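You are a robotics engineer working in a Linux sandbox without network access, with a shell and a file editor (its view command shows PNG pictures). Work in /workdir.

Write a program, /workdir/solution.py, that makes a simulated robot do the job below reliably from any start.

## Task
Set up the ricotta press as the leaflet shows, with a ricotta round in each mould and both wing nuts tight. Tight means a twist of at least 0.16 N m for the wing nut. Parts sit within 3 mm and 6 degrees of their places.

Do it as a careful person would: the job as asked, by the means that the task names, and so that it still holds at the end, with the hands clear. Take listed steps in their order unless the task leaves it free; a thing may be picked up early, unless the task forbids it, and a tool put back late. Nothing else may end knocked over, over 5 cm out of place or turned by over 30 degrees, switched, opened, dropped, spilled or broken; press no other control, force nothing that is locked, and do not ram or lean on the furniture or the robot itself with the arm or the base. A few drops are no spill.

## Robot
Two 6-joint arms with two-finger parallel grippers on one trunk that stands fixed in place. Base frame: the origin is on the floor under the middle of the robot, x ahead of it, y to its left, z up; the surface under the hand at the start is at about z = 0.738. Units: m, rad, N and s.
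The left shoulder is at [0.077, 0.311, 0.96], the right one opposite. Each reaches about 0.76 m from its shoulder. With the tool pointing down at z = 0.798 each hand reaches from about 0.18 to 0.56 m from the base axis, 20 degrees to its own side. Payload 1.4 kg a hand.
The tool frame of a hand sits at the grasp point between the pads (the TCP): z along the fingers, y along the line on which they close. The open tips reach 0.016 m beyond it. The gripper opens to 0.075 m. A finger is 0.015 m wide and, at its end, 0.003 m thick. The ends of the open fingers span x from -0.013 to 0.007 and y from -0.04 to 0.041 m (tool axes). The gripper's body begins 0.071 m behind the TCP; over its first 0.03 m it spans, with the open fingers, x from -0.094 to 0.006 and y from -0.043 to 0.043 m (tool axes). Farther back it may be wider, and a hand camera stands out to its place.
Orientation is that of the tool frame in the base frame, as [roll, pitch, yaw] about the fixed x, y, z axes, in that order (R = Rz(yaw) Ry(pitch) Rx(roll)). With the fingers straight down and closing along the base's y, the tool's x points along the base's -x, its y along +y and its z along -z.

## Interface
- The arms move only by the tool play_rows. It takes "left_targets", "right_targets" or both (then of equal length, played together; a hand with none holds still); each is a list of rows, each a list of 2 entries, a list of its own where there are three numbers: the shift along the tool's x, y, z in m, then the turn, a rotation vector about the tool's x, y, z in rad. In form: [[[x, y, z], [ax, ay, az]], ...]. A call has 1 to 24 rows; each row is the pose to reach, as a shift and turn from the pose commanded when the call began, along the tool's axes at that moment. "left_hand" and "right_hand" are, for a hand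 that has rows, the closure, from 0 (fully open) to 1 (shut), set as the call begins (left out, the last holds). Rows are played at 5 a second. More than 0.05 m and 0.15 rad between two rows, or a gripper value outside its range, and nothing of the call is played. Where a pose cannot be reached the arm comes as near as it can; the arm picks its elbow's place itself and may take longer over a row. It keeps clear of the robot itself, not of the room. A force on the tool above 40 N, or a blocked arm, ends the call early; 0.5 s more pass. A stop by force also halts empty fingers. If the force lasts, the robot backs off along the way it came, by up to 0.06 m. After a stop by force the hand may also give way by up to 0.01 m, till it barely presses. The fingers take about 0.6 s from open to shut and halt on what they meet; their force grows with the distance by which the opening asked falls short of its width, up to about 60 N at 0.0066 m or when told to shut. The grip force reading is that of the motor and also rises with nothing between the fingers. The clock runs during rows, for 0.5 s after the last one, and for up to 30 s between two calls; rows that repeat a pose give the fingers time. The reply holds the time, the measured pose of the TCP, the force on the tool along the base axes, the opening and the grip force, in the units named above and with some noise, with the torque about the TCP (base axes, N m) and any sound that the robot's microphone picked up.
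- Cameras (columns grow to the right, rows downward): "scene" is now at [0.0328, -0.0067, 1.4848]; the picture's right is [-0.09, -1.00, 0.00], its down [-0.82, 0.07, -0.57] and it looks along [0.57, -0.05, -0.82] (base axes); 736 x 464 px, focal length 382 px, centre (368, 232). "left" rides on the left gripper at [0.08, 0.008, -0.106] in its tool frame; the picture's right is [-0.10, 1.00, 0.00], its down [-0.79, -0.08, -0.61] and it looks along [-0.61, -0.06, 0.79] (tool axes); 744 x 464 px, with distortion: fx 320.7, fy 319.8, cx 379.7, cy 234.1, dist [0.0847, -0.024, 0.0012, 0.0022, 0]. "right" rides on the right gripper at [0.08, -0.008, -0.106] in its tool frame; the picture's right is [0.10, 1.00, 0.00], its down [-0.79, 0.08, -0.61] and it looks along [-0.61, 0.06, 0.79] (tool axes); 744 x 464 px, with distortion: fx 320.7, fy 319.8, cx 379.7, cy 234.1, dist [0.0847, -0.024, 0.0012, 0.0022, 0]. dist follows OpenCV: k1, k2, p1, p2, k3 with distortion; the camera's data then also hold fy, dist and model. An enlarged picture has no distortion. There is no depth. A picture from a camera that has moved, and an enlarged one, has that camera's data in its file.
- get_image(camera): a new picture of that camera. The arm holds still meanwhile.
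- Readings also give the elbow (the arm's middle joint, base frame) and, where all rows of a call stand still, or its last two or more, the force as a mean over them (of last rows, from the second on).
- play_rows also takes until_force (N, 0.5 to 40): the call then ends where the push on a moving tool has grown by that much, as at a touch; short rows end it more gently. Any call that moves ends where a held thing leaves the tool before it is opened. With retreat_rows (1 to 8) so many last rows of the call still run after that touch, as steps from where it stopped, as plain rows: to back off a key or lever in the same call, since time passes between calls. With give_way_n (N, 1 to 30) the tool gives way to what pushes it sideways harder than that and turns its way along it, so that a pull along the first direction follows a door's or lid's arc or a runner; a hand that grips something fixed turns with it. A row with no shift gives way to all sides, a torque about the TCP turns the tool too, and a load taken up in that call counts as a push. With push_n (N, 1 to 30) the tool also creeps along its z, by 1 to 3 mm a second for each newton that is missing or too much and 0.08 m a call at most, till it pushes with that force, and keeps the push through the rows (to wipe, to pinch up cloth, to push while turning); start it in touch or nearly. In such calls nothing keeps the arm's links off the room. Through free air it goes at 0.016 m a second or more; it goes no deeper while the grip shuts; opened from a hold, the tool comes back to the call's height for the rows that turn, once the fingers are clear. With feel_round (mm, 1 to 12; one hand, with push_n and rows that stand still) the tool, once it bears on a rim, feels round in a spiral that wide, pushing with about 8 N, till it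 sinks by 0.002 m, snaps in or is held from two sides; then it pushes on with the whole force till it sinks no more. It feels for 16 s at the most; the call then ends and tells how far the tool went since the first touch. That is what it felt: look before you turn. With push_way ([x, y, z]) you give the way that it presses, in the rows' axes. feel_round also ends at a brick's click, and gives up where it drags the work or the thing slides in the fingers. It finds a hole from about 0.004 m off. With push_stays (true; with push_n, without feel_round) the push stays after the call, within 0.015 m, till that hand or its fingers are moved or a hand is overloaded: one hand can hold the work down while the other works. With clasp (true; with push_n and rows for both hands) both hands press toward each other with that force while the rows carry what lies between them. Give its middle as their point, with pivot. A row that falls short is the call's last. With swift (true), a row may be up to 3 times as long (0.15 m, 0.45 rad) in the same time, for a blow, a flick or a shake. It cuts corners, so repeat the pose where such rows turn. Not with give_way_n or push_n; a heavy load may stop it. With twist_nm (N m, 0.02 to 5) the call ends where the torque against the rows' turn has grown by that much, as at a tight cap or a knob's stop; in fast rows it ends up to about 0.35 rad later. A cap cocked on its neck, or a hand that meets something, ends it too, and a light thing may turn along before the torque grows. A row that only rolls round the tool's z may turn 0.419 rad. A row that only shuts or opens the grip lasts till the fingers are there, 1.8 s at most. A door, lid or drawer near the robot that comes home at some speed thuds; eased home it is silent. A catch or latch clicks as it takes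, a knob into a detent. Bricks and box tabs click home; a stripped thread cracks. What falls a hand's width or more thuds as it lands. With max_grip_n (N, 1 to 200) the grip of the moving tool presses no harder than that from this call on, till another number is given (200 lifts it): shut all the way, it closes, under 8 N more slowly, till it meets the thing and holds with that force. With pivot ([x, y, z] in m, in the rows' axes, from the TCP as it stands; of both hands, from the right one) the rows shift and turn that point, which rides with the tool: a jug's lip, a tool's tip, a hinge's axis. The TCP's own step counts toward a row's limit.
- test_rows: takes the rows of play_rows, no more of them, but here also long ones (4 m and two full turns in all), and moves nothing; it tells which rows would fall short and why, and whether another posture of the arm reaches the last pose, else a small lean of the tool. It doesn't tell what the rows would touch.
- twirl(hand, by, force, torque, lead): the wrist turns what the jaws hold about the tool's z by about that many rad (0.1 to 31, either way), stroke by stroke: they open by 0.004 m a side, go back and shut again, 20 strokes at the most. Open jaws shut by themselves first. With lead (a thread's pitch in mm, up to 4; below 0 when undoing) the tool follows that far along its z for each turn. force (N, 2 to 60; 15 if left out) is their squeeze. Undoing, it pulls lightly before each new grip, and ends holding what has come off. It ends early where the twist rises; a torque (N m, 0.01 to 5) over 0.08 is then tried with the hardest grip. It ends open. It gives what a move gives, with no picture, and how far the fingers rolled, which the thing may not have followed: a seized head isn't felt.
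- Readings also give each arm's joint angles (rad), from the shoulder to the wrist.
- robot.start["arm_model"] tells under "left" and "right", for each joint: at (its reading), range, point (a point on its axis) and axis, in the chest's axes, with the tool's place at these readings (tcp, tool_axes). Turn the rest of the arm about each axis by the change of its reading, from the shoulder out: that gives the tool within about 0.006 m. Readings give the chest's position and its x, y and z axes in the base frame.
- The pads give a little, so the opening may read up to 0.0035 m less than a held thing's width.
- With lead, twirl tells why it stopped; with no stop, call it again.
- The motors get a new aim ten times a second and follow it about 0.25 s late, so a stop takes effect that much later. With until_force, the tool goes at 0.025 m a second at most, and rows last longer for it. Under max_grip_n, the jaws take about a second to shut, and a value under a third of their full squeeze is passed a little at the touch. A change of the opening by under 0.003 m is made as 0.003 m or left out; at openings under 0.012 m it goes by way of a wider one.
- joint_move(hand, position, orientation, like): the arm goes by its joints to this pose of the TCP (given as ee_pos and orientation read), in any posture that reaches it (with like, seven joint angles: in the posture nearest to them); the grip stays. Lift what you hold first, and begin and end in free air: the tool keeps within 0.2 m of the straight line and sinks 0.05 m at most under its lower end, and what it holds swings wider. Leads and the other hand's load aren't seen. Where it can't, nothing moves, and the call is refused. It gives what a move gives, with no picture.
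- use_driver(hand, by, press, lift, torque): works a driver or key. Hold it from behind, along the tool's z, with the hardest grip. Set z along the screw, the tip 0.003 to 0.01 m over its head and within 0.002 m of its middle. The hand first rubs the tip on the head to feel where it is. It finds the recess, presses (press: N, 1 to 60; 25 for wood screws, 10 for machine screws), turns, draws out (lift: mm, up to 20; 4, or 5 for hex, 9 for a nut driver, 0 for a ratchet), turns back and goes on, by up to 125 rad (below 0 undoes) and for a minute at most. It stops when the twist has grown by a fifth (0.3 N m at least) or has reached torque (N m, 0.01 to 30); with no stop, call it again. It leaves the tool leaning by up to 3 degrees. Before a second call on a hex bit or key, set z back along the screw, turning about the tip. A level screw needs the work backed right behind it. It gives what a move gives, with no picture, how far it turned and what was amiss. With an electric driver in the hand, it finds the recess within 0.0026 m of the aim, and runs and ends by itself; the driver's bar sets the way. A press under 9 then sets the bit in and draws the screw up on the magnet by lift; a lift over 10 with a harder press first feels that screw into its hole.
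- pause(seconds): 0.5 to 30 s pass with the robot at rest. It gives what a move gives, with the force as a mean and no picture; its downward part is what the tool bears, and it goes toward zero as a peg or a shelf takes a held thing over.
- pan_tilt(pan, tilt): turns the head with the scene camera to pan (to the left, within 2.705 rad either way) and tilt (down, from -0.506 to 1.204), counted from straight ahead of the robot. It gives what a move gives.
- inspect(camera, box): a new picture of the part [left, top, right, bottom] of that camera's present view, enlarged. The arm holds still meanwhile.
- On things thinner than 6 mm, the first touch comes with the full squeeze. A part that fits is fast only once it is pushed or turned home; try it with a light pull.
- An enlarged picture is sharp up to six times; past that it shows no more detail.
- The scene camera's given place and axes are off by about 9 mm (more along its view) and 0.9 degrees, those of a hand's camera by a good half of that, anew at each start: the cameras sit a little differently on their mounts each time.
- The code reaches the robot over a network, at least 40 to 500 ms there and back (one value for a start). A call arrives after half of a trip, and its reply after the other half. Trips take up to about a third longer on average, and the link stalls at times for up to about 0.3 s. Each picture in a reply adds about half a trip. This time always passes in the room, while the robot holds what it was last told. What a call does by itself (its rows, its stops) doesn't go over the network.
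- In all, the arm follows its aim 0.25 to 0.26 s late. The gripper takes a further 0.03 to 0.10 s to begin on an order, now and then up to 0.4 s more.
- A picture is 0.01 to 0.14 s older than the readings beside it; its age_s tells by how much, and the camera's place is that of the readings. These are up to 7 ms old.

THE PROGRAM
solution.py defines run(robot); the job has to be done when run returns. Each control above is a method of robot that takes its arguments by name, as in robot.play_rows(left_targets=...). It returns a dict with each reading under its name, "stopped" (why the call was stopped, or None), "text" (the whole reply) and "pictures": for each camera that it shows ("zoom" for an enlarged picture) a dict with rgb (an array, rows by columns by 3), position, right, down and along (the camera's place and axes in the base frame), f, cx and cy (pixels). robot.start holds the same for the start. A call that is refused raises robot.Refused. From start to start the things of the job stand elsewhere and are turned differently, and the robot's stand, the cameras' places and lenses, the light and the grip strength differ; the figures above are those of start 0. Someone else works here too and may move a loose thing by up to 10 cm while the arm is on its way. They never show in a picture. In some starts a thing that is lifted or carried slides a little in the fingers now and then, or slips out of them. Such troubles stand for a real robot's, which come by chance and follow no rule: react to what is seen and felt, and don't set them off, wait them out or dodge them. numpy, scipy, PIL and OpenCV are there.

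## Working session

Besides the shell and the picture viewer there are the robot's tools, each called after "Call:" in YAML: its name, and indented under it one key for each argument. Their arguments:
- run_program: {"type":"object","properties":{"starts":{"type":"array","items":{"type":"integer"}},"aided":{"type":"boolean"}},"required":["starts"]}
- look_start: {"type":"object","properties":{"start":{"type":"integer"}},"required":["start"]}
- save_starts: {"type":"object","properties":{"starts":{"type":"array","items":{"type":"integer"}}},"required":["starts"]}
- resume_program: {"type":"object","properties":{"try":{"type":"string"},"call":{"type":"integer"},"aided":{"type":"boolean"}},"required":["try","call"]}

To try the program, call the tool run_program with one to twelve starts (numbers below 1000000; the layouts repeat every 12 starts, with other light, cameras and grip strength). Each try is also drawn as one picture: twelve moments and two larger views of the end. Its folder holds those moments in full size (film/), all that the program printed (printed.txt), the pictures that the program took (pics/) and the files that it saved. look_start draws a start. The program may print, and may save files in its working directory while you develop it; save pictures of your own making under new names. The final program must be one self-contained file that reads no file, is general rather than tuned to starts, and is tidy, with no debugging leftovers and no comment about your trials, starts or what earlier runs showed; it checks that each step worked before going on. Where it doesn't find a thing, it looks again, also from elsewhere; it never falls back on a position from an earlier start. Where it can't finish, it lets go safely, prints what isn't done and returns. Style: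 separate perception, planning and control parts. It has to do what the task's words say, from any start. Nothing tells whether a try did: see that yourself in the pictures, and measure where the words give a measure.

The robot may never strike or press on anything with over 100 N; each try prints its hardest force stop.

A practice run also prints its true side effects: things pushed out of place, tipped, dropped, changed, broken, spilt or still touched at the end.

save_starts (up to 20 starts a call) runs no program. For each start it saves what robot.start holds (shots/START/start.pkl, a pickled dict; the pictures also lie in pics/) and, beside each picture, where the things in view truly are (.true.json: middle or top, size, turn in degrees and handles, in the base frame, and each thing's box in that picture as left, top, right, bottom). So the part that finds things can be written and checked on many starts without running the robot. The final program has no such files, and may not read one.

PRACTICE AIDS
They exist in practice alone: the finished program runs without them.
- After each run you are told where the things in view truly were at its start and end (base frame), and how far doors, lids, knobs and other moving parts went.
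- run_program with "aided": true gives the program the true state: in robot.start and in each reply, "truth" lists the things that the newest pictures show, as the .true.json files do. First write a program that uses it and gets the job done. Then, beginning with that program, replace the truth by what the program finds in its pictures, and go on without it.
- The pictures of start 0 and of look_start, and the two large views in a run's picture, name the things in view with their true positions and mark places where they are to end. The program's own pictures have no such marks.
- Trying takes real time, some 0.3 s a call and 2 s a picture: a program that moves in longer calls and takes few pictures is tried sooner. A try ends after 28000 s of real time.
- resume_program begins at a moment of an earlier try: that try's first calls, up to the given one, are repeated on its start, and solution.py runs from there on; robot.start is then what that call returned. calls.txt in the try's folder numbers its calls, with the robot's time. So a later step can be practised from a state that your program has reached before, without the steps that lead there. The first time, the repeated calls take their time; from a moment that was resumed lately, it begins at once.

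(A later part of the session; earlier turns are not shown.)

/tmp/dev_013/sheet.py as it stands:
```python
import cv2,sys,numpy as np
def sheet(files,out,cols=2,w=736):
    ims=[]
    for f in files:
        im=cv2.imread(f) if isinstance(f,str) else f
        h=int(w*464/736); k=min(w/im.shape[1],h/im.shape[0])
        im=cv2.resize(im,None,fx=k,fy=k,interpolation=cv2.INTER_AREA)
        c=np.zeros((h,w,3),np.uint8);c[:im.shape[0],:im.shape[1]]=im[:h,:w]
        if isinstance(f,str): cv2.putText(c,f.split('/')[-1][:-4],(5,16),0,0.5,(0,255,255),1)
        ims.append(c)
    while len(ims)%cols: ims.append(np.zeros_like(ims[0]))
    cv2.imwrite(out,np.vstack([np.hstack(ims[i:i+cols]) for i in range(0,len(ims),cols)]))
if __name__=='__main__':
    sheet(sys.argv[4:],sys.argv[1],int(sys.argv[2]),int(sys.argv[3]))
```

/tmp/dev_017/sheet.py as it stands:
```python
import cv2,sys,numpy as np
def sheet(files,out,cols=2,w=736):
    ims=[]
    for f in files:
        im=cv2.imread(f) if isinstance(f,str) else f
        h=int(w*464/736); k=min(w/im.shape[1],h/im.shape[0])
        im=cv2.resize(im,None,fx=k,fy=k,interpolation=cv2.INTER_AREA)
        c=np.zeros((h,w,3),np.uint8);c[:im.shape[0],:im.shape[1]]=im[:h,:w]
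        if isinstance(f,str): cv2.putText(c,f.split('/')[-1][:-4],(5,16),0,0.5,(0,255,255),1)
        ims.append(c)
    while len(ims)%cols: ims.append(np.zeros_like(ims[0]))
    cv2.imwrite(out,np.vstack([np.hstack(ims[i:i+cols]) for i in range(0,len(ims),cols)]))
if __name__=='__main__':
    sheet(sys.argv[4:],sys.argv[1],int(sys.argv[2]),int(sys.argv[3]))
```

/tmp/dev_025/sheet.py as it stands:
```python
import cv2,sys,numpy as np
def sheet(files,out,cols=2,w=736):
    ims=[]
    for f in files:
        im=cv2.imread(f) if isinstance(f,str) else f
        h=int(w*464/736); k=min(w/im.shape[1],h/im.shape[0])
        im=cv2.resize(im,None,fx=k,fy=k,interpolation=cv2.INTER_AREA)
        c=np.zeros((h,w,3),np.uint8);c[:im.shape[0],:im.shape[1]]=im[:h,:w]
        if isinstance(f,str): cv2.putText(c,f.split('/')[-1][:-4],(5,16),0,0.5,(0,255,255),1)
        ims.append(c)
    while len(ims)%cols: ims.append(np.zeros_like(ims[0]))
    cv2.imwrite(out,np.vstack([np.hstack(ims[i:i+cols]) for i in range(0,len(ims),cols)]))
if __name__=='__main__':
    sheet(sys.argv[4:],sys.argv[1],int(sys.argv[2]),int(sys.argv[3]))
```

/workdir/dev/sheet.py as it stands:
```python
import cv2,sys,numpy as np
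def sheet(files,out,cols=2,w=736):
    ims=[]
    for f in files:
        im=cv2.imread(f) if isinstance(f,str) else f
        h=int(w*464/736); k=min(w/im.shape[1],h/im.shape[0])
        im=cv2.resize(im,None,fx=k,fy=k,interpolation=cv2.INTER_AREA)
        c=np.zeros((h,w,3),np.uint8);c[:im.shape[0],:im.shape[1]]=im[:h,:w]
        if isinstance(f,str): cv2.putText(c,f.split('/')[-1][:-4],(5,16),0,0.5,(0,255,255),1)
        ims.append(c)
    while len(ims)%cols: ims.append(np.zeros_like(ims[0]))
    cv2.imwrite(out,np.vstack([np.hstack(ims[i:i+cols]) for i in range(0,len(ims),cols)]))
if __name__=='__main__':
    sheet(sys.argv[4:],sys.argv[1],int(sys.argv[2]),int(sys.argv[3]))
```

```bash
cd /workdir && cmp solution.py dev/cand_037.py && echo same && wc -l solution.py && python3 -m py_compile solution.py && ls -d runs/037* && ls runs/037_start*222*/ runs/037_start*222*/film && python3 dev/sheet.py /tmp/a.png 4 480 runs/037_start*/film/11_*.png
```

```text
same
2384 solution.py
runs/037_start222
runs/037_start223
runs/037_start224
runs/037_start225
runs/037_start226
runs/037_start227
runs/037_start228
runs/037_start229
runs/037_start230
runs/037_start231
runs/037_start232
runs/037_start233
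runs/037_start222/:
calls.txt
film
film.png
pics
printed.txt
solution.py

runs/037_start222/film:
00_0s.png
01_46s.png
02_95s.png
03_195s.png
04_314s.png
05_482s.png
06_666s.png
07_824s.png
08_1016s.png
09_1389s.png
10_1711s.png
11_2089s.png
```

View /tmp/a.png

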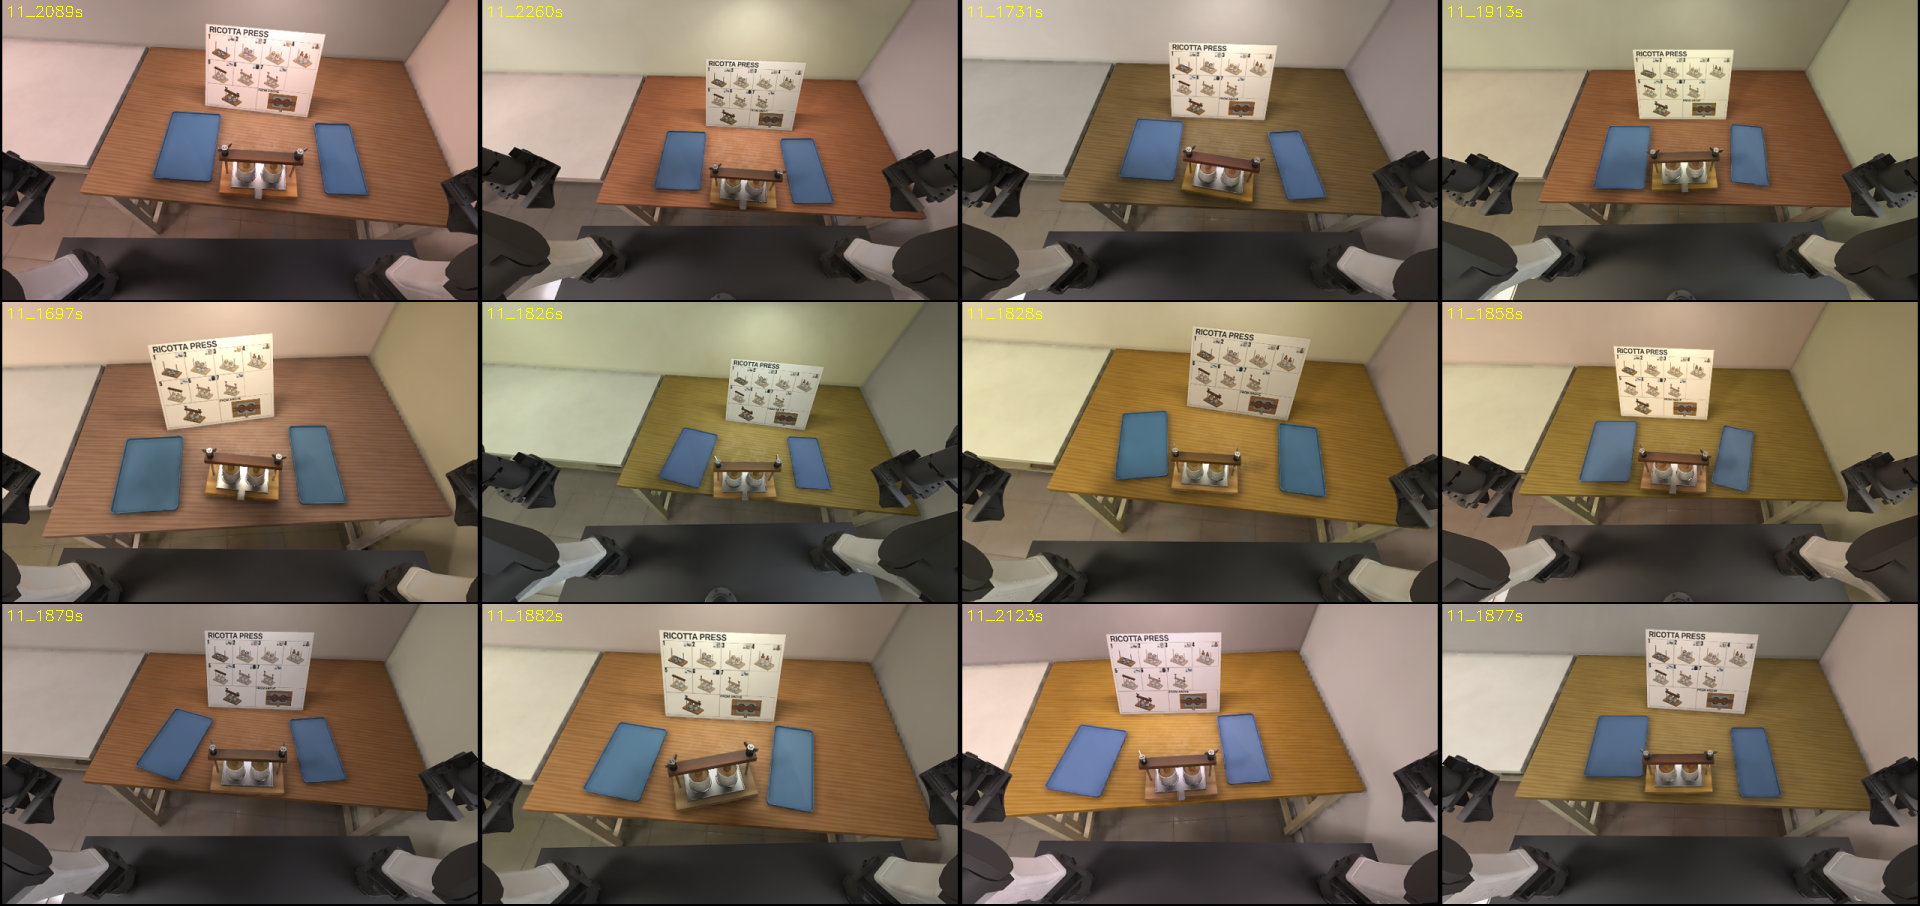

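```bash
cd /workdir && for d in runs/037_start*; do echo "== $d"; cmp $d/solution.py solution.py; cat $d/printed.txt | cut -c1-200 | tail -25; done | head -300
```

```text
== runs/037_start222
Trouble: the round is not where it was.
Done: the press is set up; nuts turned with 0.40 and 0.41 N m.
== runs/037_start223
Trouble: the mould is not where it was.
Done: the press is set up; nuts turned with 0.51 and 0.42 N m.
== runs/037_start224
Done: the press is set up; nuts turned with 0.40 and 0.46 N m.
== runs/037_start225
Done: the press is set up; nuts turned with 0.43 and 0.42 N m.
== runs/037_start226
Done: the press is set up; nuts turned with 0.43 and 0.46 N m.
== runs/037_start227
Trouble: the right arm stopped in row 4 (right hand): the held thing left the tool; the commanded pose is now the measured one.
Done: the press is set up; nuts turned with 0.41 and 0.43 N m.
== runs/037_start228
Done: the press is set up; nuts turned with 0.41 and 0.42 N m.
== runs/037_start229
Trouble: the left arm stopped in row 11 (left hand): the held thing left the tool; the commanded pose is now the measured one.
Done: the press is set up; nuts turned with 0.44 and 0.48 N m.
== runs/037_start230
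Done: the press is set up; nuts turned with 0.45 and 0.43 N m.
== runs/037_start231
Done: the press is set up; nuts turned with 0.44 and 0.42 N m.
== runs/037_start232
Done: the press is set up; nuts turned with 0.46 and 0.42 N m.
== runs/037_start233
Done: the press is set up; nuts turned with 0.41 and 0.42 N m.
```

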